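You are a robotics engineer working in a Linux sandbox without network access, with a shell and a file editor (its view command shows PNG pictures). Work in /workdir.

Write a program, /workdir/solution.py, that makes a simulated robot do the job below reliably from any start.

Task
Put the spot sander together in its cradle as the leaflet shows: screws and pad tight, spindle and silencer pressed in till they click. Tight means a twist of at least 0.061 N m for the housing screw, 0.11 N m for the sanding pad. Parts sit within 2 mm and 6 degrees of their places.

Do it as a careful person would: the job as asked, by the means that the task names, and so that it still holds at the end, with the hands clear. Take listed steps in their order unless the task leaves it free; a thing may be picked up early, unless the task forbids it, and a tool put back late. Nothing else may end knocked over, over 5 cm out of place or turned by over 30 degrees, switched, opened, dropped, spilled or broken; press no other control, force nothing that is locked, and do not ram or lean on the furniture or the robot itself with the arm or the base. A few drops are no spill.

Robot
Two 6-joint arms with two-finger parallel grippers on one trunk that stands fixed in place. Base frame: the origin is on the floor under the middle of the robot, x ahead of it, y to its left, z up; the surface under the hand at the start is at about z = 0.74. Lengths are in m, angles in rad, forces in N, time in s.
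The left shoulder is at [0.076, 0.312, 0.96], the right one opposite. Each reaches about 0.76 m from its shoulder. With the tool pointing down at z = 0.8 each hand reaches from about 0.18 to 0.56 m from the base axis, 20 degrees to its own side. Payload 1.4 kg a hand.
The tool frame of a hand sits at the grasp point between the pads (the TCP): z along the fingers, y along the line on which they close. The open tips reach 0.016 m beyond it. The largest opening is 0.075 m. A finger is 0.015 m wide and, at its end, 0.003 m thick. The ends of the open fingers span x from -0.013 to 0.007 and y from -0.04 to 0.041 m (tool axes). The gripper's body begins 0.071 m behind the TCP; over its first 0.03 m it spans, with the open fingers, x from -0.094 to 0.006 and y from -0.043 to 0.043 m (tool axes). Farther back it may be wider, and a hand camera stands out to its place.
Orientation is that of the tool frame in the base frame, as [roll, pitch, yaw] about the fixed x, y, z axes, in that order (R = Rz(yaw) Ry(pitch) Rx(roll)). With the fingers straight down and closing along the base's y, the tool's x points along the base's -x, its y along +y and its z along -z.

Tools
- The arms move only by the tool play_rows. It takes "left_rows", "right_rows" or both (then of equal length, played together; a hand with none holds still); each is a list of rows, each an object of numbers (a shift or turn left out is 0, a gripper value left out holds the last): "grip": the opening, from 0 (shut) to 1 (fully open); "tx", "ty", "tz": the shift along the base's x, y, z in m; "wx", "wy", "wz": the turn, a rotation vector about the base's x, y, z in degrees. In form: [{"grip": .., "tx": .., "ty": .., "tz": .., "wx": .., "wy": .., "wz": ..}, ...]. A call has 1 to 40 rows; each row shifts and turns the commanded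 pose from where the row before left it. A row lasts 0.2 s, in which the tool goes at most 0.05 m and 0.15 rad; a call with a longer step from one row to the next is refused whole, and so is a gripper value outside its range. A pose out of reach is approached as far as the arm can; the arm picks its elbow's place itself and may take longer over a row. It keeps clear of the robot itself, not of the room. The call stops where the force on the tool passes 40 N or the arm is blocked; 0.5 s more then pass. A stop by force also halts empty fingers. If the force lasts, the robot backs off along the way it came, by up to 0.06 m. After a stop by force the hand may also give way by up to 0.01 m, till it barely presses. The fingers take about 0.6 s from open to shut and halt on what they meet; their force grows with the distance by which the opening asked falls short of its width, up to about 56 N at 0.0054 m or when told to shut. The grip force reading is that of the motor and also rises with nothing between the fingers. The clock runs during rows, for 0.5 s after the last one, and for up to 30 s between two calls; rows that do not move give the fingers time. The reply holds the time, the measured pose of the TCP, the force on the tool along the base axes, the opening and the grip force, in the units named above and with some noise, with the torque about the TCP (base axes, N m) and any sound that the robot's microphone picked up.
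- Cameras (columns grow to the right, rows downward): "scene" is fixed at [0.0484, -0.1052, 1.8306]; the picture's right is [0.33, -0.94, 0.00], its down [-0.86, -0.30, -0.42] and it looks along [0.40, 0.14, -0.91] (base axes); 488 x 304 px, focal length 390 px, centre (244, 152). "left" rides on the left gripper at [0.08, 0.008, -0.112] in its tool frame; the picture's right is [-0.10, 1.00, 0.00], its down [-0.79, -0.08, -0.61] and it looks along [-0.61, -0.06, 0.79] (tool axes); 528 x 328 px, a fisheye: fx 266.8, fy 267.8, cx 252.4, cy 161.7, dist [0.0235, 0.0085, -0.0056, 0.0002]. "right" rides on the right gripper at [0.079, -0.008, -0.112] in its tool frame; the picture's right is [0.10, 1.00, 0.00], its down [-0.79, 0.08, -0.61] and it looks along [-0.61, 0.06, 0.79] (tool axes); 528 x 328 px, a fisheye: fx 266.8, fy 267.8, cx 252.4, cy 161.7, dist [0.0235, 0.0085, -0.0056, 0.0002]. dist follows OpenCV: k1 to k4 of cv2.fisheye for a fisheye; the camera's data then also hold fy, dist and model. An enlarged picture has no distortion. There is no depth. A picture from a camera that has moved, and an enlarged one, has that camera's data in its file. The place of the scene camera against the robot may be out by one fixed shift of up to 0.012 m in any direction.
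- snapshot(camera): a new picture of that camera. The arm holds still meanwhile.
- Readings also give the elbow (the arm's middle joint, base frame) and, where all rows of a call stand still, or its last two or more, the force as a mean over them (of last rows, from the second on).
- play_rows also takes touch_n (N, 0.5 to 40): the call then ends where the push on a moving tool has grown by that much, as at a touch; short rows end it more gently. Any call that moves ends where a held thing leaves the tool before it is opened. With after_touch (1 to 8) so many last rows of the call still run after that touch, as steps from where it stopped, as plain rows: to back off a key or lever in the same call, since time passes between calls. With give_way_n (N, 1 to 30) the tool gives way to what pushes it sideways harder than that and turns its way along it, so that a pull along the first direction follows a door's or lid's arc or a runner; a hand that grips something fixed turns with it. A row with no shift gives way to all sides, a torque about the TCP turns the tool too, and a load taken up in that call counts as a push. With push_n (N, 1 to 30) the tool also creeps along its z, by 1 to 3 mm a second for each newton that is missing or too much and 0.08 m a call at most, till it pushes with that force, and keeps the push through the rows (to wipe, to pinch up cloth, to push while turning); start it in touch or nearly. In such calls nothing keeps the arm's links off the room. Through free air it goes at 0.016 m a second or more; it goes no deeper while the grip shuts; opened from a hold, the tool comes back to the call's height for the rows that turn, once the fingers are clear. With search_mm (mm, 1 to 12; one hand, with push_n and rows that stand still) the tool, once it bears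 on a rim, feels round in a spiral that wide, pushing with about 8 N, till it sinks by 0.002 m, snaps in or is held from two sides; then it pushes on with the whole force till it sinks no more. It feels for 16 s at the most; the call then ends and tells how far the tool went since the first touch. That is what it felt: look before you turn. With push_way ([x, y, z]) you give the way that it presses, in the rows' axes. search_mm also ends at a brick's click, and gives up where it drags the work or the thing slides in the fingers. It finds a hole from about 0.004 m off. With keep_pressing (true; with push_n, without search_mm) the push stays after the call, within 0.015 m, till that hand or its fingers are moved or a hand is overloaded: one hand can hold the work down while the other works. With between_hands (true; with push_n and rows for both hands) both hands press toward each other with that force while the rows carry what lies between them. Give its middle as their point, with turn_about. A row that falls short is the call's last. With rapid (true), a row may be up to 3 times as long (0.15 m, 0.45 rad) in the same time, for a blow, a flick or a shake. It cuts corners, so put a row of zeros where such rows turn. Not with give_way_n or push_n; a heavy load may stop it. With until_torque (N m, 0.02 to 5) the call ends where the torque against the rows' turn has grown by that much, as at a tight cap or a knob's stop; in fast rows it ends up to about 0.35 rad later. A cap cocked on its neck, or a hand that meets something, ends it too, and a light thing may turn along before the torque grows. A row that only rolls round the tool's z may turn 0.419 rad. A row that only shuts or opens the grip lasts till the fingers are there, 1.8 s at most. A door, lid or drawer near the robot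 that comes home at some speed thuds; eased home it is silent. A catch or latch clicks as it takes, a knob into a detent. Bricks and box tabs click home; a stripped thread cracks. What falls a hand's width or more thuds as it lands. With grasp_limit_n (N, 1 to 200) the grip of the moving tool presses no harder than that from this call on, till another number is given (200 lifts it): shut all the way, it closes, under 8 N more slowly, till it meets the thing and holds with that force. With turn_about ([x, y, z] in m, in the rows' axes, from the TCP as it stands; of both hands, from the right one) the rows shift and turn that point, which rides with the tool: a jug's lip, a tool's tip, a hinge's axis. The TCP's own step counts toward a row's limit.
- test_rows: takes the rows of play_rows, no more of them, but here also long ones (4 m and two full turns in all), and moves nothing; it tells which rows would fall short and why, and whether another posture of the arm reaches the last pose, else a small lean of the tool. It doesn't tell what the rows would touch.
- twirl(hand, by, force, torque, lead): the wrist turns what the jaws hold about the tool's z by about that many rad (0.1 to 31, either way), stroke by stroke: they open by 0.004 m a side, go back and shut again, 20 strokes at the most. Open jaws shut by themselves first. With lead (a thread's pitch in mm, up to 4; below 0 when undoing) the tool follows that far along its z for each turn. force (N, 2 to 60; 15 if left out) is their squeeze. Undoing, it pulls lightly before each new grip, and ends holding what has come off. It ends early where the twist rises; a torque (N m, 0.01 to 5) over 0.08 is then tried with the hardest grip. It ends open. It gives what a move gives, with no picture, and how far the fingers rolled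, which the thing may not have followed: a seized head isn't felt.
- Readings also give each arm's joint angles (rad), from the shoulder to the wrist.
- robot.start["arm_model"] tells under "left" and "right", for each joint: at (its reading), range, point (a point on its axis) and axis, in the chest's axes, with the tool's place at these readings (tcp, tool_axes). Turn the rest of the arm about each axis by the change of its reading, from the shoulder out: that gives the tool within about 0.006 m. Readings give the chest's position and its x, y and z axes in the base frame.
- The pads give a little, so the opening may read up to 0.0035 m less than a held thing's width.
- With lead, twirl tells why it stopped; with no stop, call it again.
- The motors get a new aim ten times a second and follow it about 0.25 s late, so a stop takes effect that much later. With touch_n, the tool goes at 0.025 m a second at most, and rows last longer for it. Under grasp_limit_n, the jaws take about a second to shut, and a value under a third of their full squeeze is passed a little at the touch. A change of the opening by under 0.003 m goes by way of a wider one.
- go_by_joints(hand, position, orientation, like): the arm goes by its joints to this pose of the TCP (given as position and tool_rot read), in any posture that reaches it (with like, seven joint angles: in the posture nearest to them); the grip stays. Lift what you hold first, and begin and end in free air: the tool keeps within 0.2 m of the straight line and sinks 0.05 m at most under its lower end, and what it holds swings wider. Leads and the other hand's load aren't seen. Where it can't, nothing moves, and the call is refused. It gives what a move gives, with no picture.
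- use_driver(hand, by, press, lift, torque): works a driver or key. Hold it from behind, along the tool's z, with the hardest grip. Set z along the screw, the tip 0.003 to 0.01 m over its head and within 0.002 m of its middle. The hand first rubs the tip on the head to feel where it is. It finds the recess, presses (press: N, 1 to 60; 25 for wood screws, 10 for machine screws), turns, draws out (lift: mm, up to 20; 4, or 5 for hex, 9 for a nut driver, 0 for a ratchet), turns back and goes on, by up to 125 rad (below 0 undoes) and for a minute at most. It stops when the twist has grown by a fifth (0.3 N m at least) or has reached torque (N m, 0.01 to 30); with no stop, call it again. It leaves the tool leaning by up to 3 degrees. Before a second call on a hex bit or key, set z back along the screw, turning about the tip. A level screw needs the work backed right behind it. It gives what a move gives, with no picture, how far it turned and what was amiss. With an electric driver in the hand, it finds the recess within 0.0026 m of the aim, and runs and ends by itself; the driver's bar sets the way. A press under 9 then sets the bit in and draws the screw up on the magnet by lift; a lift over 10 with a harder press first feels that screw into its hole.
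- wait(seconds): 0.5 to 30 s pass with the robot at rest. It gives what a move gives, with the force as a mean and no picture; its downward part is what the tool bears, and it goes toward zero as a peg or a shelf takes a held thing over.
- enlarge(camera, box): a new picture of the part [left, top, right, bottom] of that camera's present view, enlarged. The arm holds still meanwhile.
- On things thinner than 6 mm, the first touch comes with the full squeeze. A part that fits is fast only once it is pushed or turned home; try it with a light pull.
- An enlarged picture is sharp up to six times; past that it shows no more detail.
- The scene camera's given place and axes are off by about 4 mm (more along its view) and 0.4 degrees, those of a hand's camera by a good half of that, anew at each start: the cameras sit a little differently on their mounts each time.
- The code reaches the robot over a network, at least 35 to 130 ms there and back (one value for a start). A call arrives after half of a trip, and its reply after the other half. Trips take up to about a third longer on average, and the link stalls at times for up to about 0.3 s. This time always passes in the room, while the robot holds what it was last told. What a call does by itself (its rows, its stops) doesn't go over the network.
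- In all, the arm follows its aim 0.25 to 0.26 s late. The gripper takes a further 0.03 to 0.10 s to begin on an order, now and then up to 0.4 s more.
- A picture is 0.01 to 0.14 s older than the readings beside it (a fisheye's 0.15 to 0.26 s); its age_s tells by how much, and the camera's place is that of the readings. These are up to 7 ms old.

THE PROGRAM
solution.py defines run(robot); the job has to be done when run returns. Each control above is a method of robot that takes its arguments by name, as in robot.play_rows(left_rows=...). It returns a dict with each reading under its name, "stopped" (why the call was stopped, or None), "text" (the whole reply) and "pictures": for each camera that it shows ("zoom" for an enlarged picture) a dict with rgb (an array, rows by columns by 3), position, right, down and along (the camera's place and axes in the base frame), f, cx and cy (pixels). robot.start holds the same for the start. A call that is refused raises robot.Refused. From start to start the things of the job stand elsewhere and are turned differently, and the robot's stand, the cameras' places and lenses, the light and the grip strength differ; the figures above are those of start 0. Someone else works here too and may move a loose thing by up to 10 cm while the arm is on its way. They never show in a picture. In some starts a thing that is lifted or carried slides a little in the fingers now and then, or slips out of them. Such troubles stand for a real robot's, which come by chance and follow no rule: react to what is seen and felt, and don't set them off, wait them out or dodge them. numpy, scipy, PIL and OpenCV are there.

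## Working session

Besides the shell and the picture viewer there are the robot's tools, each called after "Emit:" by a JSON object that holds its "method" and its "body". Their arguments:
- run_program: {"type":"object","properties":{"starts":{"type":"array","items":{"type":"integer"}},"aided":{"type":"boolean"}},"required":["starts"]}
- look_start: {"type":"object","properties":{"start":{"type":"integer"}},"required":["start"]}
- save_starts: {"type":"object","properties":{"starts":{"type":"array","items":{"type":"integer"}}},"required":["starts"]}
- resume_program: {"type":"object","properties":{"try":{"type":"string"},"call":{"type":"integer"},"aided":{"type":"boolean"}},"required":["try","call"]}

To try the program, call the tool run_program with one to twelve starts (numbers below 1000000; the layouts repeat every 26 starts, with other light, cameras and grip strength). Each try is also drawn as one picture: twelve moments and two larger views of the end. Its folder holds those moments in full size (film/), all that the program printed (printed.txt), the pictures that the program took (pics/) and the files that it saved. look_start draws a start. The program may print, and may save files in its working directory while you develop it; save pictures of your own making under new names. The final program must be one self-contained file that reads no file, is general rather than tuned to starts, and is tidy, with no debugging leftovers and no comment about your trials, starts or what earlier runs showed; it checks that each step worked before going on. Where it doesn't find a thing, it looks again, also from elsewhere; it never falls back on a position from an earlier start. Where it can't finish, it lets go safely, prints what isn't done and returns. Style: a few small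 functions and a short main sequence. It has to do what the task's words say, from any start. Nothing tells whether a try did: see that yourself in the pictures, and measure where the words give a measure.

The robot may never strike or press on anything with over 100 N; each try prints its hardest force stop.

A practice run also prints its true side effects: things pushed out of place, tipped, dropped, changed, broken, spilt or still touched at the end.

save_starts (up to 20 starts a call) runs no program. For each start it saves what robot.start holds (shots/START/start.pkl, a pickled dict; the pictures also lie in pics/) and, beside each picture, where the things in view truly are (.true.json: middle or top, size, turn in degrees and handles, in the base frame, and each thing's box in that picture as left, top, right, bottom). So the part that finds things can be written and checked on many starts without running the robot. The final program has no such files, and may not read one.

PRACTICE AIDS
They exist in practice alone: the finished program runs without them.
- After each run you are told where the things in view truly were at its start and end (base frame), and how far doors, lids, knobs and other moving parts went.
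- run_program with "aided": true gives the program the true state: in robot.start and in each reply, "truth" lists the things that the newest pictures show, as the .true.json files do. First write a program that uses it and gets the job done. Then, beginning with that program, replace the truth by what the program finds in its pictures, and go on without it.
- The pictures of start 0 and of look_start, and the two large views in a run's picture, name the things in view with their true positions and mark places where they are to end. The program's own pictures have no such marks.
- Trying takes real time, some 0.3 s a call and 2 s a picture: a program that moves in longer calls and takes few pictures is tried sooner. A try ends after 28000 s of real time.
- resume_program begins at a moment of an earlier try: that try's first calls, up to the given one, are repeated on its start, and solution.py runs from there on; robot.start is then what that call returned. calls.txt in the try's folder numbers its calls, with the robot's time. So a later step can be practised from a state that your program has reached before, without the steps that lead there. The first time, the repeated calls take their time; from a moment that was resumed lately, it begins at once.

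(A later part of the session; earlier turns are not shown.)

```bash
cd /workdir; cat tools/mk.sh tools/dev.py tools/x3.py tools/lib.py tools/sim.py tools/t2.py tools/mont.py; cat runs/015_start3/log.txt | cut -c1-200 | head -150
```

```text
#!/bin/bash
cd /workdir; cat src/[a-y]_*.py tools/dev.py "$@" > solution.py; python3 -c "compile(open('solution.py').read(),'s','exec')"


# ---- development only
import pickle,time,os,base64,zlib,traceback
np.set_printoptions(precision=2,suppress=True,linewidth=200)
I4=np.eye(4);VERBOSE=False
LOG=open('log.txt','w');T0=time.time()
class Rec:
    n=0;truth={};last=None;t=0
    def __init__(s,r): s.r=r;s.start=r.start;s.Refused=r.Refused;s.see(r.start)
    def see(s,r):
        if r.get('truth'): Rec.truth=r['truth']
        Rec.t=r.get('time_s',Rec.t)
    def __getattr__(s,k):
        f=getattr(s.r,k)
        def g(**kw):
            r=f(**kw);Rec.n+=1;s.see(r);Rec.last=r
            t=r.get('text','')
            odd=[l for l in t.split('\n') if l and not l.startswith(('stops so far','time_s','left_','right_','left joints allow','right joints allow','chest','truth','{','['))]
            if k not in('enlarge','snapshot') and odd: log('  !',' | '.join(odd)[:420])
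            return r
        return g
def log(*a): LOG.write(f'{Rec.n} '+' '.join(str(round(float(x),2)) if isinstance(x,(float,np.floating)) else str(x) for x in a)+'\n');LOG.flush()
def fmt(d): return '['+' '.join('%.1f'%x for x in np.r_[d[:3]/MM,d[3:]/DEG])+']'
def fp(T): return fmt(gap(I4,T))
def draw(view,items,name):
    im=view.rgb.copy()
    for group,T in items:
        s=view.edges(group,T)
        if len(s)<1: continue
        uv,n,sg=view.project(s,T);o,c=view.nearest_edges(uv,n,sg,2)
        for p,oo in zip(uv,o): cv2.circle(im,(int(p[0]*16),int(p[1]*16)),12,(0,255,0) if abs(oo)<1 else (255,0,255),-1,cv2.LINE_AA,4)
    cv2.putText(im,f'{Rec.n} {name}',(3,14),0,.5,(255,255,0),1)
    cv2.imwrite(f'o{Rec.n:04d}_{name}.jpg',im[...,::-1],[1,88])
_search=search
def search(view,group,T,*a,**k):
    f=_search(view,group,T,*a,**k)
    name=next((n for n,v in globals().items() if v is group[0][0]),'fingers')
    draw(view,[(group,f.T)],name)
    if f.match<.7 or VERBOSE: log('   see',name,f.match,f.count,fmt(gap(T,f.T)))
    return f
def origin(robot):
    o=max((x['centre'] for x in robot.start['truth'] if x['name']=='housing screw'),key=lambda c:c[1])
    return np.array([o[0]+.025,o[1]+.2,.74])
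def from_truth(b,C,tr):
    k=0;nm={'bronze end plate':b.bronze,'slotted rotor':b.rotor,'motor cylinder':b.cylinder,'grey end plate':b.grey,'motor housing':b.housing}
    for x in tr:
        p=np.array(x['centre'])-C
        if x['name'] in nm: nm[x['name']].T=flat(p[0],p[1],0,(x['yaw']+(0 if 'rotor' in x['name'] else 90))*DEG)
        if x['name']=='ball bearing': b.bearings[k].T=flat(p[0],p[1]);k+=1
        if x['name']=='sander spindle': b.spindle.T=flat(*p,(x['yaw']+90)*DEG)@pose(R=rot((0,76.2*DEG,0)))@flat(0,0,-.038)
def truths(b,*names):
    for x in Rec.truth:
        p=(np.array(x['centre'])-b.C)*1e3
        if np.hypot(*p[:2])<80 and any(n in x['name'] for n in names): log('   TRUE',x['name'],p.round(),x['yaw'],x['tilt'])
def save(b,name):
    st=dict(C=b.C,n=Rec.n,arms=[{**{k:v for k,v in a.__dict__.items() if k not in('robot','model','held')},'model':a.model.__dict__,'held':b.parts.index(a.held) if a.held else None} for a in b.arms],parts=[dict(T=p.T,fitted=p.fitted,seat=p.seat) for p in b.parts])
    pickle.dump(st,open(f's_{Rec.n:04d}_{name}.pkl','wb'));log('== saved',name,'real',round(time.time()-T0),'sim',Rec.t)
class Blank:
    pass
def restore(robot):
    st=pickle.loads(zlib.decompress(base64.b64decode(STATE)));init=Arm.__init__
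    def bare(s,robot,hand,base): s.robot=robot;s.model=Calibration(hand,base)
    Arm.__init__=bare;b=Bench(robot,st['C']);Arm.__init__=init;b.C=st['C'];Rec.n=st['n']
    for a,d in zip(b.arms,st['arms']):
        a.model.__dict__.update(d.pop('model'));a.__dict__.update(d)
        if a.held is not None: a.held=b.parts[a.held]
    for p,d in zip(b.parts,st['parts']): p.__dict__.update(d)
    return b
def setup(robot):
    C=origin(robot);b=Bench(robot,C);b.C=C;from_truth(b,C,robot.start['truth'])
    for a in b.arms:
        b.park(a);a.find_fingers()
    for a in b.arms:
        for k,(psi,lean,d) in enumerate(((0,15,.28),(-35,20,.22),(35,20,.22))):
            b.travel(a,b.viewpoint(a,np.array([0,0,.03]),d,psi*DEG,lean*DEG));b.sight(a,.06 if k==0 else .02,.13 if k==0 else .09)
        b.park(a)
    return b
def lean_of(T): return np.arcsin(-T[2,0])/DEG
def head_of(T): return np.arctan2(-T[0,1],T[1,1])/DEG
def where(b,a,G,tag):
    out,ac=outward(a);m=gap(G@a.in_hand,a.T@a.in_hand);r='read %.1f %.1f %.1f'%(m[:3]@out/MM,m[:3]@ac/MM,m[2]/MM)
    g=see_both(b,a);m=gap(g,a.T@a.in_hand);log('  ',tag,r,'seen %.1f %.1f %.1f'%(m[:3]@out/MM,m[:3]@ac/MM,m[2]/MM),m[3:]/DEG)
    return m
def insert(b,a,part):
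    e=choose_seat(b,a);log('goal ease',e,'heading',head_of(part.goal@inv(a.in_hand)))
    b.travel(a,shifted(part.goal,(part.depth+.012)*UP)@inv(a.in_hand));see_both(b,a)
    for attempt in range(3):
        out,ac=outward(a);off=(part.depth+.005)*UP-1.0*MM*out
        G=align(b,a,off);z=.005
        for k in range(5):
            a.go(*[shifted(G,off-(2*k+i)*MM*UP) for i in(1,2)]);m=where(b,a,G,f'aim {3-2*k}')
        if m[2]<part.depth-1.3*MM: break
        a.go(shifted(G,off+.003*UP))
    else: raise Trouble('not in')
    if part.depth>.008:
        a.go(shifted(G,(part.depth-.006)*UP),shifted(G,-.002*UP),step=.003);where(b,a,G,'bottom')
    a.grip(part.width+.006)
    a.held=None;part.T=part.goal;a.go(shifted(a.T,.04*UP),step=.01)
    b.sight(a);v=b.look(a,carry(part.T,part.shape.middle),part.shape.radius+.01,(part.shape,part.T))
    f=search(v,part.group,part.T,doubt(5,10),.006);part.fitted=True;log('result',f.match,fmt(gap(part.T,f.T)))
    truths(b,part.name,'head')
def run(robot):
    robot=Rec(robot);b=setup(robot);save(b,'setup')
    for part in(b.bearings[0],b.bronze,b.rotor,b.cylinder):
        if np.hypot(*(part.T[:2,3]+b.C[:2]))<.39 and part is b.bearings[0]: part.T,b.bearings[1].T=b.bearings[1].T,part.T
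        a,g,e=best_grasp(b,part);log('#####',part.name,a.hand,'ease',e,'lean',lean_of(g))
        if e<-9: return
        b.park(b.other(a))
        b.travel(a,b.viewpoint(a,part.T[:3,3],.2));b.locate(a,part,.02,True)
        pick(b,a,part,g);log('width',a.width*1e3,'in hand err',fmt(gap(inv(g),a.in_hand)))
        see_held(b,a);save(b,'held')
        insert(b,a,part);save(b,'done')
import sys,pickle,glob,time,json
sys.path[:0]=['/workdir/tools']
from mont import mont
for f in sorted(glob.glob('/workdir/src/[a-y]_*.py')): exec(compile(open(f).read(),f,'exec'))
np.set_printoptions(precision=2,suppress=True,linewidth=200)
def draw(view,items,scale=1):
    im=cv2.resize(view.rgb,None,fx=scale,fy=scale,interpolation=cv2.INTER_CUBIC)
    for group,T in items:
        s=view.edges(group,T)
        if len(s)<1: continue
        uv,n,sg=view.project(s,T);o,c=view.nearest_edges(uv,n,sg,2)
        for p,oo in zip((uv+.5)*scale-.5,o):
            cv2.circle(im,(int(p[0]*16),int(p[1]*16)),14,(0,255,0) if abs(oo)<1 else (255,0,255),-1,cv2.LINE_AA,4)
    return im
def readpose(r,h): return pose(r[h+'_position'],Rotation.from_euler('xyz',r[h+'_tool_rot']).as_matrix())
I4=np.eye(4)
def fmt(d): return '['+' '.join('%.2f'%x for x in np.r_[d[:3]/MM,d[3:]/DEG])+']'
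def bundle(make,par,items,iters=6,reach=(6,4,3,3,2,2),free=None):
    """items: list of [view,T]; make(par)->group; refine par and T's"""
    names=[k for k in par if free is None or k in free]
    for it in range(iters):
        g=make(par);gs=[make({**par,k:par[k]+1e-3}) for k in names]
        H=np.eye(len(names))*.05;b=np.zeros(len(names))
        for item in items:
            v,T=item
            T=item[1]=fit([v],g,T,doubt(20,10),(reach[it],2,2)).T
            def allpts(g):
                out=[]
                for sh,at in g:
                    P,D,dk=sh.outline(carry(inv(T@at),v.T[:3,3]));out.append(np.stack([carry(at,P),D@at[:3,:3].T,dk@at[:3,:3].T],1))
                return np.vstack(out)
            S=allpts(g);X=carry(T,S[:,0])
            ok=v.inside(v.pixels(X),4)&~v.blocked(X,[(s,T@a,-.12*MM) for s,a in g]+v.blockers)
            uv,n,sg=v.project(S[ok],T);o,c=v.nearest_edges(uv,n,sg,reach[it])
            cols=[]
            for g2 in gs:
                S2=allpts(g2)
                cols.append(((v.pixels(carry(T,S2[ok,0]))-uv)*n).sum(1)/1e-3 if len(S2)==len(S) else np.zeros(ok.sum()))
            Jp=np.array(cols).T
            Jt=np.array([((v.pixels(carry(nudged(T,e*1e-6),S[ok,0]))-uv)*n).sum(1)/1e-6 for e in np.eye(6)]).T
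            w=c/(1+(o/(.6*reach[it]))**2)**2
            A=Jt.T@(Jt*w[:,None])+np.eye(6);B=Jt.T@(Jp*w[:,None]);Ai=np.linalg.inv(A)
            H+=Jp.T@(Jp*w[:,None])-B.T@Ai@B;b+=Jp.T@(w*o)-B.T@Ai@Jt.T@(w*o)
        d=np.linalg.solve(H,b)
        par={**par,**{k:par[k]+x for k,x in zip(names,d)}}
    sd=np.sqrt(np.diag(np.linalg.inv(H)))
    print(' '.join(f'{k}={par[k]:.2f}({s:.2f})' for k,s in zip(names,sd)))
    return par
exec(open('/workdir/tools/lib.py').read())
from lays import *
class Fake:
    def __init__(s,st): s.start=pickle.load(open(f'/workdir/shots/{st}/start.pkl','rb'))
def fake_bench(st):
    C=np.array([*cradle_at(st),.74]);b=Bench(Fake(st),C);k=0
    nm={'bronze end plate':b.bronze,'slotted rotor':b.rotor,'motor cylinder':b.cylinder,'grey end plate':b.grey,'motor housing':b.housing}
    for x in layout(st):
        p=np.array(x['centre'])-C
        if x['name'] in nm: nm[x['name']].T=flat(p[0],p[1],0,(x['yaw']+(0 if 'rotor' in x['name'] else 90))*DEG)
        if x['name']=='ball bearing': b.bearings[k].T=flat(p[0],p[1]);k+=1
        if x['name']=='sander spindle': b.spindle.T=flat(*p,(x['yaw']+90)*DEG)@pose(R=rot((0,76.2*DEG,0)))@flat(0,0,-.038)
    return b
exec(open('/workdir/tools/sim.py').read())
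print(len(hand_balls(.05)))
for st in range(0,20):
    b=fake_bench(st);o=f'{st:2d}';t=time.time()
    for p in(b.bearings[0],b.bronze,b.rotor,b.cylinder,b.grey,b.bearings[1],b.housing):
        R=[]
        for a in b.arms:
            g=b.goal_ease(a,p);k=b.pick_ease(a,p);s=both(g,k);R.append((s.max(),k.max(),g.max(),LEANS[np.unravel_index(s.argmax(),s.shape)[0]]/DEG))
        R=np.array(R);i=R[:,0].argmax()
        o+=f" | {p.name[:3]} {'LR'[i]}{R[i,0]:.1f}@{R[i,3]:.0f}" if R[i,0]>-9 else f" | {p.name[:3]} pick{R[:,1].max():.1f} goal{R[:,2].max():.1f}"
        p.T=p.goal;p.fitted=True
    print(o,round(time.time()-t))
import sys
from PIL import Image, ImageDraw
def mont(files,out,cols=2,scale=1.0,label=True):
    ims=[Image.open(f).convert('RGB') if isinstance(f,str) else Image.fromarray(f) for f in files]
    w=int(max(i.width for i in ims)*scale);h=int(max(i.height for i in ims)*scale)
    rows=(len(ims)+cols-1)//cols
    M=Image.new('RGB',(w*cols,h*rows))
    for k,i in enumerate(ims):
        i=i.resize((int(i.width*scale),int(i.height*scale)),Image.BICUBIC)
        if label and isinstance(files[k],str): ImageDraw.Draw(i).text((2,2),'/'.join(files[k].split('/')[-3:]).replace('/pics',''),fill=(255,255,0))
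        M.paste(i,((k%cols)*w,(k//cols)*h))
    M.save(out)
if __name__=='__main__':
    mont(sys.argv[4:],sys.argv[1],int(sys.argv[2]),float(sys.argv[3]))
18 == saved setup real 41 sim 28.6
18 ##### bearing left ease 0.87 lean 36.0
28 width 26.0 in hand err [0.2 -0.0 0.6 -0.5 0.2 0.0]
29 == saved held real 63 sim 42.0
29 goal ease 0.78 heading -24.26
33    miss out 0.32 across -1.85 z -1.7 [-0.16  0.09  0.09] False
35    miss out 0.33 across -1.81 z -0.3 [-0.03  0.   -0.12] False
37    miss out 0.49 across 1.20 z 0.0 [ 0.02 -0.11 -0.01] False
39    miss out 0.03 across 0.81 z -0.0 [-0.19 -0.01  0.03] True
41    miss out 0.24 across 0.25 z 1.1 [-0.42  0.01  0.01] True
43    miss out 0.25 across -0.35 z 1.9 [-0.36  0.21 -0.2 ] True
45    miss out 0.89 across 0.02 z 0.9 [-0.38 -0.05 -0.28] True
47    aim 3 read -2.2 -0.1 5.3 seen -1.5 -0.0 4.9 [0.47 0.14 0.28]
49    aim 1 read -1.6 -0.1 4.1 seen -1.0 -0.0 4.0 [0.46 0.13 0.29]
51    aim -1 read -0.8 -0.1 3.6 seen -0.8 -0.1 3.2 [ 0.32 -0.    0.31]
53    aim -3 read 0.0 -0.4 2.1 seen -0.2 -0.1 2.4 [ 0.26 -0.1   0.33]
55    aim -5 read 1.1 -0.2 1.5 seen 1.4 -0.1 1.3 [ 0.08 -0.37  0.33]
59 result 0.72 [1.0 -0.5 -1.1 0.2 0.2 -0.0]
59    TRUE ball bearing [ 0. -0. 39.] -159.0 0
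59    TRUE sander head [  0. -39.  42.] -90.0 0
59 == saved done real 138 sim 69.0
59 ##### bronze plate left ease 0.73 lean 30.0
62    see BRONZE_PLATE 0.24 154 [11.4 -1.7 14.5 0.1 4.2 47.4]
69 width 55.6 in hand err [-0.6 0.0 -0.7 0.1 0.0 -0.0]
70 == saved held real 176 sim 89.3
70 goal ease 0.56 heading -87.82
74    miss out 3.62 across -2.84 z 5.2 [-0.86 -0.61 -0.55] False
76    miss out 0.85 across -1.36 z 2.3 [-0.23 -0.25 -0.05] False
78    miss out 0.94 across -0.35 z 2.6 [-0.09 -0.33 -0.03] False
80    miss out 2.33 across 0.55 z 5.5 [-1.31 -0.49 -0.05] True
82    miss out 1.03 across 0.19 z 0.4 [-1.18  0.09 -0.05] True
84    miss out 0.42 across -0.13 z -0.3 [-1.29  0.39  0.01] True
86    miss out 1.16 across -0.09 z 2.1 [-1.35  0.3  -0.27] True
88    miss out 0.26 across -0.92 z 0.3 [-1.46  0.61 -0.24] True
90    miss out -0.45 across -0.29 z -0.6 [-1.19  0.57 -0.3 ] True
92    miss out -0.03 across 0.35 z 0.7 [-1.1   0.5  -0.25] True
94    aim 3 read -2.6 -0.4 34.8 seen -2.5 -0.5 35.0 [ 1.13 -0.37  0.34]
96    aim 1 read -1.5 -0.5 33.8 seen -1.7 -0.6 33.4 [ 1.05 -0.61  0.38]
98    aim -1 read -1.7 -0.4 33.5 seen -1.6 -0.6 33.4 [ 1.09 -0.57  0.34]
100    aim -3 read -1.3 -0.6 33.8 seen -1.6 -0.7 33.4 [ 1.03 -0.63  0.43]
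102    aim -5 read -1.0 -0.4 32.2 seen -0.5 -0.6 33.0 [ 0.94 -0.81  0.42]
105    miss out 0.33 across -0.31 z -0.2 [-1.4   0.61  0.11] False
107    miss out 0.05 across 0.28 z -0.2 [-1.2   0.5  -0.04] True
109    miss out -0.61 across -0.33 z -0.2 [-1.27  0.65 -0.39] True
111    miss out 1.38 across 0.53 z 3.2 [-1.34  0.35 -0.38] True
113    miss out 0.40 across -0.54 z -0.8 [-1.37  0.92 -0.13] True
115    miss out -0.03 across -0.25 z -1.2 [-1.25  0.88 -0.25] True
117    miss out -1.90 across -0.23 z -3.5 [-1.19  1.08 -0.08] True
119    miss out 0.23 across 0.27 z 0.2 [-1.21  0.75 -0.37] True
121    miss out 2.05 across -0.11 z 2.9 [-1.54  0.52 -0.35] True
123    miss out -0.20 across -1.02 z -1.0 [-1.51  0.98 -0.17] True
125    aim 3 read -0.9 0.2 37.8 seen -0.7 -0.3 37.7 [ 1.24 -0.73  0.18]
127    aim 1 read -0.6 -0.2 37.4 seen -0.4 -0.2 37.2 [ 1.27 -0.82  0.09]
129    aim -1 read -0.2 0.1 35.7 seen -0.4 -0.4 35.3 [ 1.25 -0.79  0.23]
131    aim -3 read -1.1 -0.2 33.0 seen -0.8 -0.5 32.8 [ 1.28 -0.64  0.36]
133    aim -5 read 0.2 -0.1 31.7 seen 0.6 -0.6 31.4 [ 1.1  -0.85  0.37]
135    bottom read 1.2 -0.1 0.4 seen 0.4 0.1 0.3 [ 0.43 -1.15  0.56]
139 result 0.9 [0.3 0.4 0.2 0.0 -0.0 0.0]
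139    TRUE sander head [  0. -39.  42.] -90.0 0
139 == saved done real 390 sim 155.6
139 ##### rotor left ease 0.96 lean 30.0
150 width 30.8 in hand err [0.6 0.0 0.3 0.1 0.1 0.1]
151 == saved held real 418 sim 173.4
151 goal ease 0.8 heading -6.11
155    see CRADLE 0.69 606 [-1.3 -2.1 -0.3 -0.3 -0.1 -0.1]
155    miss out 3.64 across -1.59 z 2.6 [-0.81 -1.07  0.08] False
157    see CRADLE 0.69 601 [-0.1 -0.5 0.1 -0.2 -0.3 0.0]
157    miss out 0.43 across -1.53 z 4.8 [-0.13 -0.31  0.13] False
159    see CRADLE 0.7 612 [1.0 0.5 0.4 -0.1 -0.4 0.2]
159    miss out 0.65 across -0.59 z 1.1 [-0.31 -0.05 -0.39] False
161    miss out -0.13 across 0.95 z -0.8 [ 0.04 -0.09  0.22] True
163    miss out 1.34 across 0.55 z 1.9 [-0.12 -0.03 -0.08] True
165    miss out 0.48 across -0.33 z -0.1 [-0.31  0.34 -0.17] True
167    miss out -1.68 across 0.27 z -5.0 [-0.2   0.39  0.33] True
169    miss out -1.69 across 0.42 z -2.3 [ 0.11  0.8  -0.33] True
171    miss out -0.07 across -0.29 z 0.1 [-0.41  0.43 -0.2 ] True
173    miss out 0.20 across 0.18 z -1.2 [-0.51  0.05 -0.09] True
175    aim 3 read -0.9 0.1 5.4 seen -1.0 -0.3 4.9 [ 0.48 -0.04  0.06]
177    see CRADLE 0.7 599 [-0.3 0.1 -0.5 -0.0 -0.0 0.0]
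177    aim 1 read -0.8 -0.4 3.0 seen -0.4 -0.2 3.4 [ 0.48 -0.19  0.15]
179    see CRADLE 0.7 600 [0.0 0.1 -0.0 -0.1 -0.2 0.1]
179    aim -1 read -0.4 -0.2 0.9 seen -0.5 -0.3 1.0 [ 0.46 -0.13  0.12]
181    see CRADLE 0.7 597 [0.1 -0.2 0.0 -0.1 -0.2 -0.1]
181    aim -3 read 0.3 -0.3 0.0 seen -0.2 -0.4 0.1 [ 0.43 -0.15  0.05]
183    aim -5 read 0.3 -0.2 -0.2 seen -0.2 -0.4 0.1 [ 0.42 -0.09  0.06]
187 result 0.84 [-1.6 0.1 -0.0 0.3 0.2 -0.1]
187    TRUE slotted rotor [-1. -0. 55.] 54.0 0
187    TRUE sander head [  0. -39.  42.] -89.0 0
187 == saved done real 524 sim 209.7
187 ##### cylinder left ease 0.98 lean 18.0
198 width 55.6 in hand err [-0.4 0.0 -0.4 0.0 0.1 -0.0]
199 == saved held real 557 sim 228.9
199 goal ease 0.84 heading 28.14
201    see CRADLE 0.67 503 [2.0 -3.6 2.9 -0.6 0.1 -0.0]
203    see CRADLE 0.67 501 [-1.3 -1.1 -0.1 -0.0 0.4 -0.1]
203    miss out 2.66 across 0.18 z 5.4 [-0.97  0.11  0.42] False
205    see CRADLE 0.67 507 [0.3 -0.7 1.3 -0.0 0.1 0.1]
205    miss out 1.05 across -0.24 z 5.5 [-1.17  0.41  0.3 ] True
207    see CRADLE 0.68 500 [-0.3 -0.2 0.3 0.0 0.3 0.1]
207    miss out 2.13 across -0.28 z 5.5 [-1.43  0.4   0.02] True
209    see CRADLE 0.68 516 [-0.4 0.0 0.3 -0.0 0.3 -0.0]
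209    miss out 0.98 across -0.04 z 4.3 [-1.23  0.6  -0.29] True
211    see CRADLE 0.69 541 [0.2 0.7 0.2 -0.0 0.2 0.2]
211    miss out 0.85 across -0.08 z 1.3 [-1.02  0.8   0.16] True
213    see CRADLE 0.66 520 [0.7 -1.5 1.8 -0.3 -0.1 -0.0]
213    miss out 1.67 across -0.62 z 3.4 [-1.45  0.35 -0.2 ] True
215    see CRADLE 0.68 554 [-0.6 0.8 -0.8 0.1 0.3 0.1]
215    miss out 0.18 across -0.61 z 0.3 [-1.28  0.93  0.  ] True
217    miss out -1.48 across 0.10 z -3.2 [-0.88  1.2   0.06] True
219    see CRADLE 0.69 594 [2.2 -0.8 1.6 -0.2 -0.2 0.0]
219    miss out 0.04 across 0.24 z -2.7 [-1.04  0.85 -0.08] True
221    see CRADLE 0.68 578 [-0.1 -0.6 0.3 0.0 0.2 0.1]
221    miss out -1.63 across -0.20 z -1.9 [-1.01  1.05 -0.02] True
223    see CRADLE 0.67 514 [-0.9 0.4 0.8 0.0 0.2 0.0]
223    aim 3 read -1.7 0.2 26.6 seen -0.9 0.2 25.8 [ 1.16 -0.73  0.15]
225    see CRADLE 0.69 571 [-0.4 -0.1 -0.7 -0.0 0.1 0.0]
225    aim 1 read 0.4 0.1 31.5 seen 0.6 0.2 32.2 [ 0.81 -1.22  0.07]
227    see CRADLE 0.68 546 [0.4 -0.1 0.1 -0.1 0.0 0.1]
227    aim -1 read 0.1 0.4 29.5 seen -0.2 0.2 29.5 [ 1.   -0.97  0.22]
229    see CRADLE 0.67 529 [-0.3 0.2 -0.5 0.0 0.2 0.0]
229    aim -3 read 0.0 0.4 26.2 seen 0.3 0.2 26.8 [ 1.   -0.96  0.1 ]
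231    see CRADLE 0.67 495 [-0.0 -0.2 0.6 -0.0 0.0 0.1]
231    aim -5 read 0.0 0.2 22.9 seen 0.0 0.2 22.4 [ 1.17 -0.78  0.1 ]
233    see CRADLE 0.69 360 [0.1 -0.5 0.4 0.0 -0.1 -0.5]
233    bottom read -0.4 -0.1 0.4 seen -0.1 0.3 -0.1 [ 1.04 -0.18 -0.06]
237 result 0.84 [-0.6 -0.5 0.3 0.2 0.4 1.0]
237    TRUE motor cylinder [-1. -0. 56.] -89.0 0
237    TRUE sander head [  0. -39.  42.] -89.0 0
237 == saved done real 668 sim 270.9
```

View /workdir/start0/pics/000_scene.png

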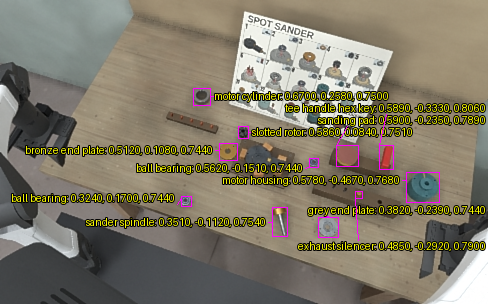

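```bash
cd /workdir; ls runs/002_start0/pics | head -60; cat runs/002_start0/printed.txt | head -30; cat tools/lays.py; ls runs/015_start3 | head -30; cat runs/015_start3/calls.txt | head -5
```

```text
000_left.json
000_left.png
000_right.json
000_right.png
000_scene.json
000_scene.png
001_zoom.json
001_zoom.png
002_zoom.json
002_zoom.png
003_zoom.json
003_zoom.png
004_zoom.json
004_zoom.png
005_zoom.json
005_zoom.png
006_zoom.json
006_zoom.png
007_zoom.json
007_zoom.png
008_zoom.json
008_zoom.png
009_zoom.json
009_zoom.png
010_zoom.json
010_zoom.png
011_zoom.json
011_zoom.png
{'stopped': None, 'text': 'time_s: 0.0\nleft_position: [0.2536, 0.4732, 0.9741]\nleft_tool_rot: [3.129, -0.002, -3.14]\nleft_contact_force: [1.3, -0.1, -0.3]\nleft_ft_torque: [0.02, -0.02, 0.02]\nleft_grip_width: 0.075\nleft_grip_force: 0.1\nleft_joint angles: [-0.625, 0.079, 0.0, 1.768, 1.288, 1.581, -0.623]\nleft_elbow: [0.0929, 0.3238, 1.223]\nright_position: [0.2695, -0.4502, 1.0057]\nright_tool_rot: [-3.13, 0.002, 3.14]\nright_contact_force: [0.2, 0.8, -0.3]\nright_ft_torque: [0.0, -0.02, 0.01]\nright_grip_width: 0.075\nright_grip_force: 0.1\nright_joint angles: [-0.529, 0.082, 0.0, 1.637, 1.415, 1.58, -0.527]\nright_elbow: [0.0959, -0.3207, 1.2228]\nchest position: [-0.0001, -0.0002, 0.9599]\nchest axes: [[1.0, 0.0, 0.0], [0.0, 1.0, 0.0], [0.0, 0.0, 1.0]]', 'time_s': 0.0, 'left_position': [0.2536, 0.4732, 0.9741], 'left_tool_rot': [3.129, -0.002, -3.14], 'left_contact_force': [1.3, -0.1, -0.3], 'left_ft_torque': [0.02, -0.02, 0.02], 'left_grip_width': 0.075, 'left_grip_force': 0.1, 'left_joint angles': [-0.625, 0.079, 0.0, 1.768, 1.288, 1.581, -0.623], 'left_elbow': [0.0929, 0.3238, 1.223], 'right_position': [0.2695, -0.4502, 1.0057], 'right_tool_rot': [-3.13, 0.002, 3.14], 'right_contact_force':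 [0.2, 0.8, -0.3], 'right_ft_torque': [0.0, -0.02, 0.01], 'right_grip_width': 0.075, 'right_grip_force': 0.1, 'right_joint angles': [-0.529, 0.082, 0.0, 1.637, 1.415, 1.58, -0.527], 'right_elbow': [0.0959, -0.3207, 1.2228], 'chest position': [-0.0001, -0.0002, 0.9599], 'chest axes': [[1.0, 0.0, 0.0], [0.0, 1.0, 0.0], [0.0, 0.0, 1.0]], 'truth': [{'name': 'ball bearing', 'centre': [0.324, 0.17, 0.744], 'size': [0.028, 0.028, 0.008], 'yaw': 142.0, 'tilt': 0, 'foot_top_z': [0.74, 0.748]}, {'name': 'ball bearing', 'centre': [0.562, -0.151, 0.744], 'size': [0.028, 0.028, 0.008], 'yaw': -36.0, 'tilt': 0, 'foot_top_z': [0.74, 0.748]}, {'name': 'bronze end plate', 'centre': [0.512, 0.108, 0.744], 'size': [0.056, 0.056, 0.008], 'yaw': -149.0, 'tilt': 0, 'foot_top_z': [0.74, 0.748]}, {'name': 'slotted rotor', 'centre': [0.586, 0.084, 0.751], 'size': [0.032, 0.032, 0.022], 'yaw': -70.0, 'tilt': 0, 'foot_top_z': [0.74, 0.762]}, {'name': 'motor cylinder', 'centre': [0.67, 0.258, 0.75], 'size': [0.056, 0.056, 0.02], 'yaw': -108.0, 'tilt': 0, 'foot_top_z': [0.74, 0.76]}, {'name': 'grey end plate', 'centre': [0.382, -0.239, 0.744], 'size': [0.056, 0.056, 0.008], 'yaw': 5.0, 'tilt': 0, 'foot_top_z': [0.74, 0.748]}, {'name': 'motor housing', 'centre': [0.578, -0.467, 0.768], 'size': [0.076, 0.076, 0.056], 'yaw': 14.0, 'tilt': 0, 'foot_top_z': [0.74, 0.796]}, {'name': 'housing screw', 'centre': [0.485, -0.19, 0.777], 'size': [0.008, 0.008, 0.055], 'yaw': -90.0, 'tilt': 0, 'foot_top_z': [0.749, 0.804]}, {'name': 'housing screw', 'centre': [0.485, -0.222, 0.777], 'size': [0.008, 0.008, 0.055], 'yaw': -90.0, 'tilt': 0, 'foot_top_z': [0.749, 0.804]}, {'name': 'housing screw', 'centre': [0.485, -0.254, 0.777], 'size': [0.008, 0.008, 0.055], 'yaw': -90.0, 'tilt': 0, 'foot_top_z': [0.749, 0.804]},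 {'name': 'sander spindle', 'centre': [0.351, -0.112, 0.754], 'size': [0.04, 0.04, 0.076], 'yaw': 113.0, 'tilt': 76, 'foot_top_z': [0.718, 0.79]}, {'name': 'exhaust silencer', 'centre': [0.485, -0.292, 0.79], 'size': [0.016, 0.016, 0.029], 'yaw': -90.0, 'tilt': 0, 'foot_top_z': [0.776, 0.805]}, {'name': 'sanding pad', 'centre': [0.59, -0.235, 0.789], 'size': [0.062, 0.062, 0.027], 'yaw': -90.0, 'tilt': 0, 'foot_top_z': [0.776, 0.803]}, {'name': 'tee handle hex key', 'centre': [0.589, -0.333, 0.806], 'size': [0.02, 0.064, 0.122], 'yaw': -90.0, 'tilt': 2, 'foot_top_z': [0.744, 0.868]}], 'arm_model': {'left': {'at': [-0.62413, 0.07802, 0.0, 1.76784, 1.28893, 1.58197, -0.62238], 'range': [[-2.58309, 3.01942], [-1.53589, 2.05949], [0.0, 0.0], [0.03491, 3.05433], [-1.53589, 1.53589], [0.03491, 3.10669], [-2.05949, 2.05949]], 'point': [[0.06, 0.3, -0.0409], [0.0762, 0.3117, 0.0], [0.0762, 0.3117, 0.0], [0.0929, 0.3237, 0.2632], [0.2975, 0.471, 0.2544], [0.3299, 0.4944, 0.1806], [0.2978, 0.4718, 0.1451]], 'axis': [[0.0, 0.0, -1.0], [-0.5844, 0.8114, 0.0], [0.0, 0.0, 0.0], [-0.5844, 0.8114, 0.0], [-0.5844, 0.8114, 0.0], [0.8114, 0.5844, 0.0067], [0.001, -0.013, 0.9999]], 'slides': [False, False, False, False, False, False, False], 'tcp': [0.2537, 0.4734, 0.0141], 'tool_axes': [[-1.0, -0.0019, 0.001], [-0.0019, 0.9999, 0.013], [-0.001, 0.013, -0.9999]]}, 'right': {'at': [-0.52971, 0.08273, 0.0, 1.63625, 1.41546, 1.58022, -0.52744], 'range': [[-2.58309, 3.01942], [-1.53589, 2.05949], [0.0, 0.0], [0.03491, 3.05433], [-1.53589, 1.53589], [0.03491, 3.10669], [-2.05949, 2.05949]], 'point': [[0.06, -0.3, -0.0409], [0.0773, -0.3101, 0.0], [0.0773, -0.3101, 0.0], [0.0961, -0.3211, 0.2631], [0.3129, -0.448, 0.2863], [0.3474, -0.4682, 0.2126], [0.3134, -0.4487, 0.177]], 'axis': [[0.0, 0.0,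 1.0], [0.5052, 0.863, 0.0], [0.0, 0.0, 0.0], [0.5052, 0.863, 0.0], [0.5052, 0.863, 0.0], [-0.863, 0.5052, -0.0073], [0.0015, -0.0119, -0.9999]], 'slides': [False, False, False, False, False, False, False], 'tcp': [0.2696, -0.4502, 0.0459], 'tool_axes': [[-1.0, 0.0022, -0.0015], [0.0022, 0.9999, -0.0118], [0.0015, -0.0119, -0.9999]]}}}
0 (304, 488, 3) {'position': array([ 0.0484, -0.1052,  1.8306]), 'right': array([ 0.328 , -0.9447,  0.    ]), 'down': array([-0.8551, -0.2969, -0.425 ]), 'along': array([ 0.4015,  0.1394, -0.9052]), 'f': 987.4, 'cx': 64.1, 'cy': 372.4, 'age_s': 0.024} dict_keys(['stopped', 'text', '2.53 times; it has an f, cx and cy of its own', 'truth', 'pictures'])
1 (304, 488, 3) {'position': array([ 0.0484, -0.1052,  1.8306]), 'right': array([ 0.328 , -0.9447,  0.    ]), 'down': array([-0.8551, -0.2969, -0.425 ]), 'along': array([ 0.4015,  0.1394, -0.9052]), 'f': 2278.6, 'cx': 71.5, 'cy': 830.2, 'age_s': 0.021} dict_keys(['stopped', 'text', '5.85 times; it has an f, cx and cy of its own', 'truth', 'pictures'])
2 (304, 488, 3) {'position': array([ 0.0484, -0.1052,  1.8306]), 'right': array([ 0.328 , -0.9447,  0.    ]), 'down': array([-0.8551, -0.2969, -0.425 ]), 'along': array([ 0.4015,  0.1394, -0.9052]), 'f': 1974.8, 'cx': -293.1, 'cy': 643.5, 'age_s': 0.041} dict_keys(['stopped', 'text', '5.07 times; it has an f, cx and cy of its own', 'truth', 'pictures'])
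3 (304, 488, 3) {'position': array([ 0.0484, -0.1052,  1.8306]), 'right': array([ 0.328 , -0.9447,  0.    ]), 'down': array([-0.8551, -0.2969, -0.425 ]), 'along': array([ 0.4015,  0.1394, -0.9052]), 'f': 2154.3, 'cx': 86.5, 'cy': 563.8, 'age_s': 0.029} dict_keys(['stopped', 'text', '5.53 times; it has an f, cx and cy of its own', 'truth', 'pictures'])
4 (304, 488, 3) {'position': array([ 0.0484, -0.1052,  1.8306]), 'right': array([ 0.328 , -0.9447,  0.    ]), 'down': array([-0.8551, -0.2969, -0.425 ]), 'along': array([ 0.4015,  0.1394, -0.9052]), 'f': 2154.3, 'cx': -300.4, 'cy': 453.2, 'age_s': 0.049} dict_keys(['stopped', 'text', '5.53 times; it has an f, cx and cy of its own', 'truth', 'pictures'])
5 (304, 488, 3) {'position': array([ 0.0484, -0.1052,  1.8306]), 'right': array([ 0.328 , -0.9447,  0.    ]), 'down': array([-0.8551, -0.2969, -0.425 ]), 'along': array([ 0.4015,  0.1394, -0.9052]), 'f': 1822.9, 'cx': 169.2, 'cy': 126.3, 'age_s': 0.036} dict_keys(['stopped', 'text', '4.68 times; it has an f, cx and cy of its own', 'truth', 'pictures'])
6 (304, 488, 3) {'position': array([ 0.0484, -0.1052,  1.8306]), 'right': array([ 0.328 , -0.9447,  0.    ]), 'down': array([-0.8551, -0.2969, -0.425 ]), 'along': array([ 0.4015,  0.1394, -0.9052]), 'f': 1974.8, 'cx': 441.6, 'cy': 364.8, 'age_s': 0.02} dict_keys(['stopped', 'text', '5.07 times; it has an f, cx and cy of its own', 'truth', 'pictures'])
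7 (304, 488, 3) {'position': array([ 0.0484, -0.1052,  1.8306]), 'right': array([ 0.328 , -0.9447,  0.    ]), 'down': array([-0.8551, -0.2969, -0.425 ]), 'along': array([ 0.4015,  0.1394, -0.9052]), 'f': 1974.8, 'cx': -369.1, 'cy': 111.5, 'age_s': 0.051} dict_keys(['stopped', 'text', '5.07 times; it has an f, cx and cy of its own', 'truth', 'pictures'])
8 (304, 488, 3) {'position': array([ 0.0484, -0.1052,  1.8306]), 'right': array([ 0.328 , -0.9447,  0.    ]), 'down': array([-0.8551, -0.2969, -0.425 ]), 'along': array([ 0.4015,  0.1394, -0.9052]), 'f': 1692.7, 'cx': -172.9, 'cy': -78.2, 'age_s': 0.025} dict_keys(['stopped', 'text', '4.34 times; it has an f, cx and cy of its own', 'truth', 'pictures'])
9 (304, 488, 3) {'position': array([ 0.0484, -0.1052,  1.8306]), 'right': array([ 0.328 , -0.9447,  0.    ]), 'down': array([-0.8551, -0.2969, -0.425 ]), 'along': array([ 0.4015,  0.1394, -0.9052]), 'f': 2113.4, 'cx': -59.6, 'cy': -203.2, 'age_s': 0.032} dict_keys(['stopped', 'text', '5.42 times; it has an f, cx and cy of its own', 'truth', 'pictures'])
10 (304, 488, 3) {'position': array([ 0.0484, -0.1052,  1.8306]), 'right': array([ 0.328 , -0.9447,  0.    ]), 'down': array([-0.8551, -0.2969, -0.425 ]), 'along': array([ 0.4015,  0.1394, -0.9052]), 'f': 2369.7, 'cx': -856.5, 'cy': -48.6, 'age_s': 0.029} dict_keys(['stopped', 'text', '6.08 times; it has an f, cx and cy of its own', 'truth', 'pictures'])
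6.08 times; it has an f, cx and cy of its own
import json,glob,numpy as np
def layout(st):
    out=[]
    for f in sorted(glob.glob(f'/workdir/shots/{st}/pics/*.true.json')):
        for x in json.load(open(f))['things']:
            if not any(y['name']==x['name'] and np.allclose(y['centre'],x['centre']) for y in out): out.append(x)
    return out
CR={6:(.51,-.09),15:(.51,-.09),1:(.51,-.04),4:(.51,-.04),8:(.51,-.04),14:(.51,-.04),5:(.51,.06),7:(.51,.11),19:(.46,-.14)}
def cradle_at(st): return CR.get(st,(.51,.01))
calls.txt
film
film.png
log.txt
o0002_fingers.jpg
o0004_fingers.jpg
o0006_CRADLE.jpg
o0008_CRADLE.jpg
o0010_CRADLE.jpg
o0013_CRADLE.jpg
o0015_CRADLE.jpg
o0017_CRADLE.jpg
o0021_BEARING.jpg
o0023_BEARING.jpg
o0029_BEARING.jpg
o0031_BEARING.jpg
o0031_CRADLE.jpg
o0033_BEARING.jpg
o0033_CRADLE.jpg
o0035_BEARING.jpg
o0035_CRADLE.jpg
o0037_BEARING.jpg
o0037_CRADLE.jpg
o0039_BEARING.jpg
o0039_CRADLE.jpg
o0041_BEARING.jpg
o0041_CRADLE.jpg
o0043_BEARING.jpg
o0043_CRADLE.jpg
o0045_BEARING.jpg
1 2.2 s play_rows
2 2.2 s enlarge
3 4.0 s play_rows
4 4.1 s enlarge
5 7.3 s play_rows
```

```bash
cd /workdir; python3 tools/mont.py v/a.png 2 1.6 runs/002_start0/pics/00{1,2,3,4}_zoom.png; python3 tools/mont.py v/b.png 3 1.1 runs/002_start0/pics/0{05,06,07,08,09,10,11}_zoom.png
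```

```text
(no output)
```

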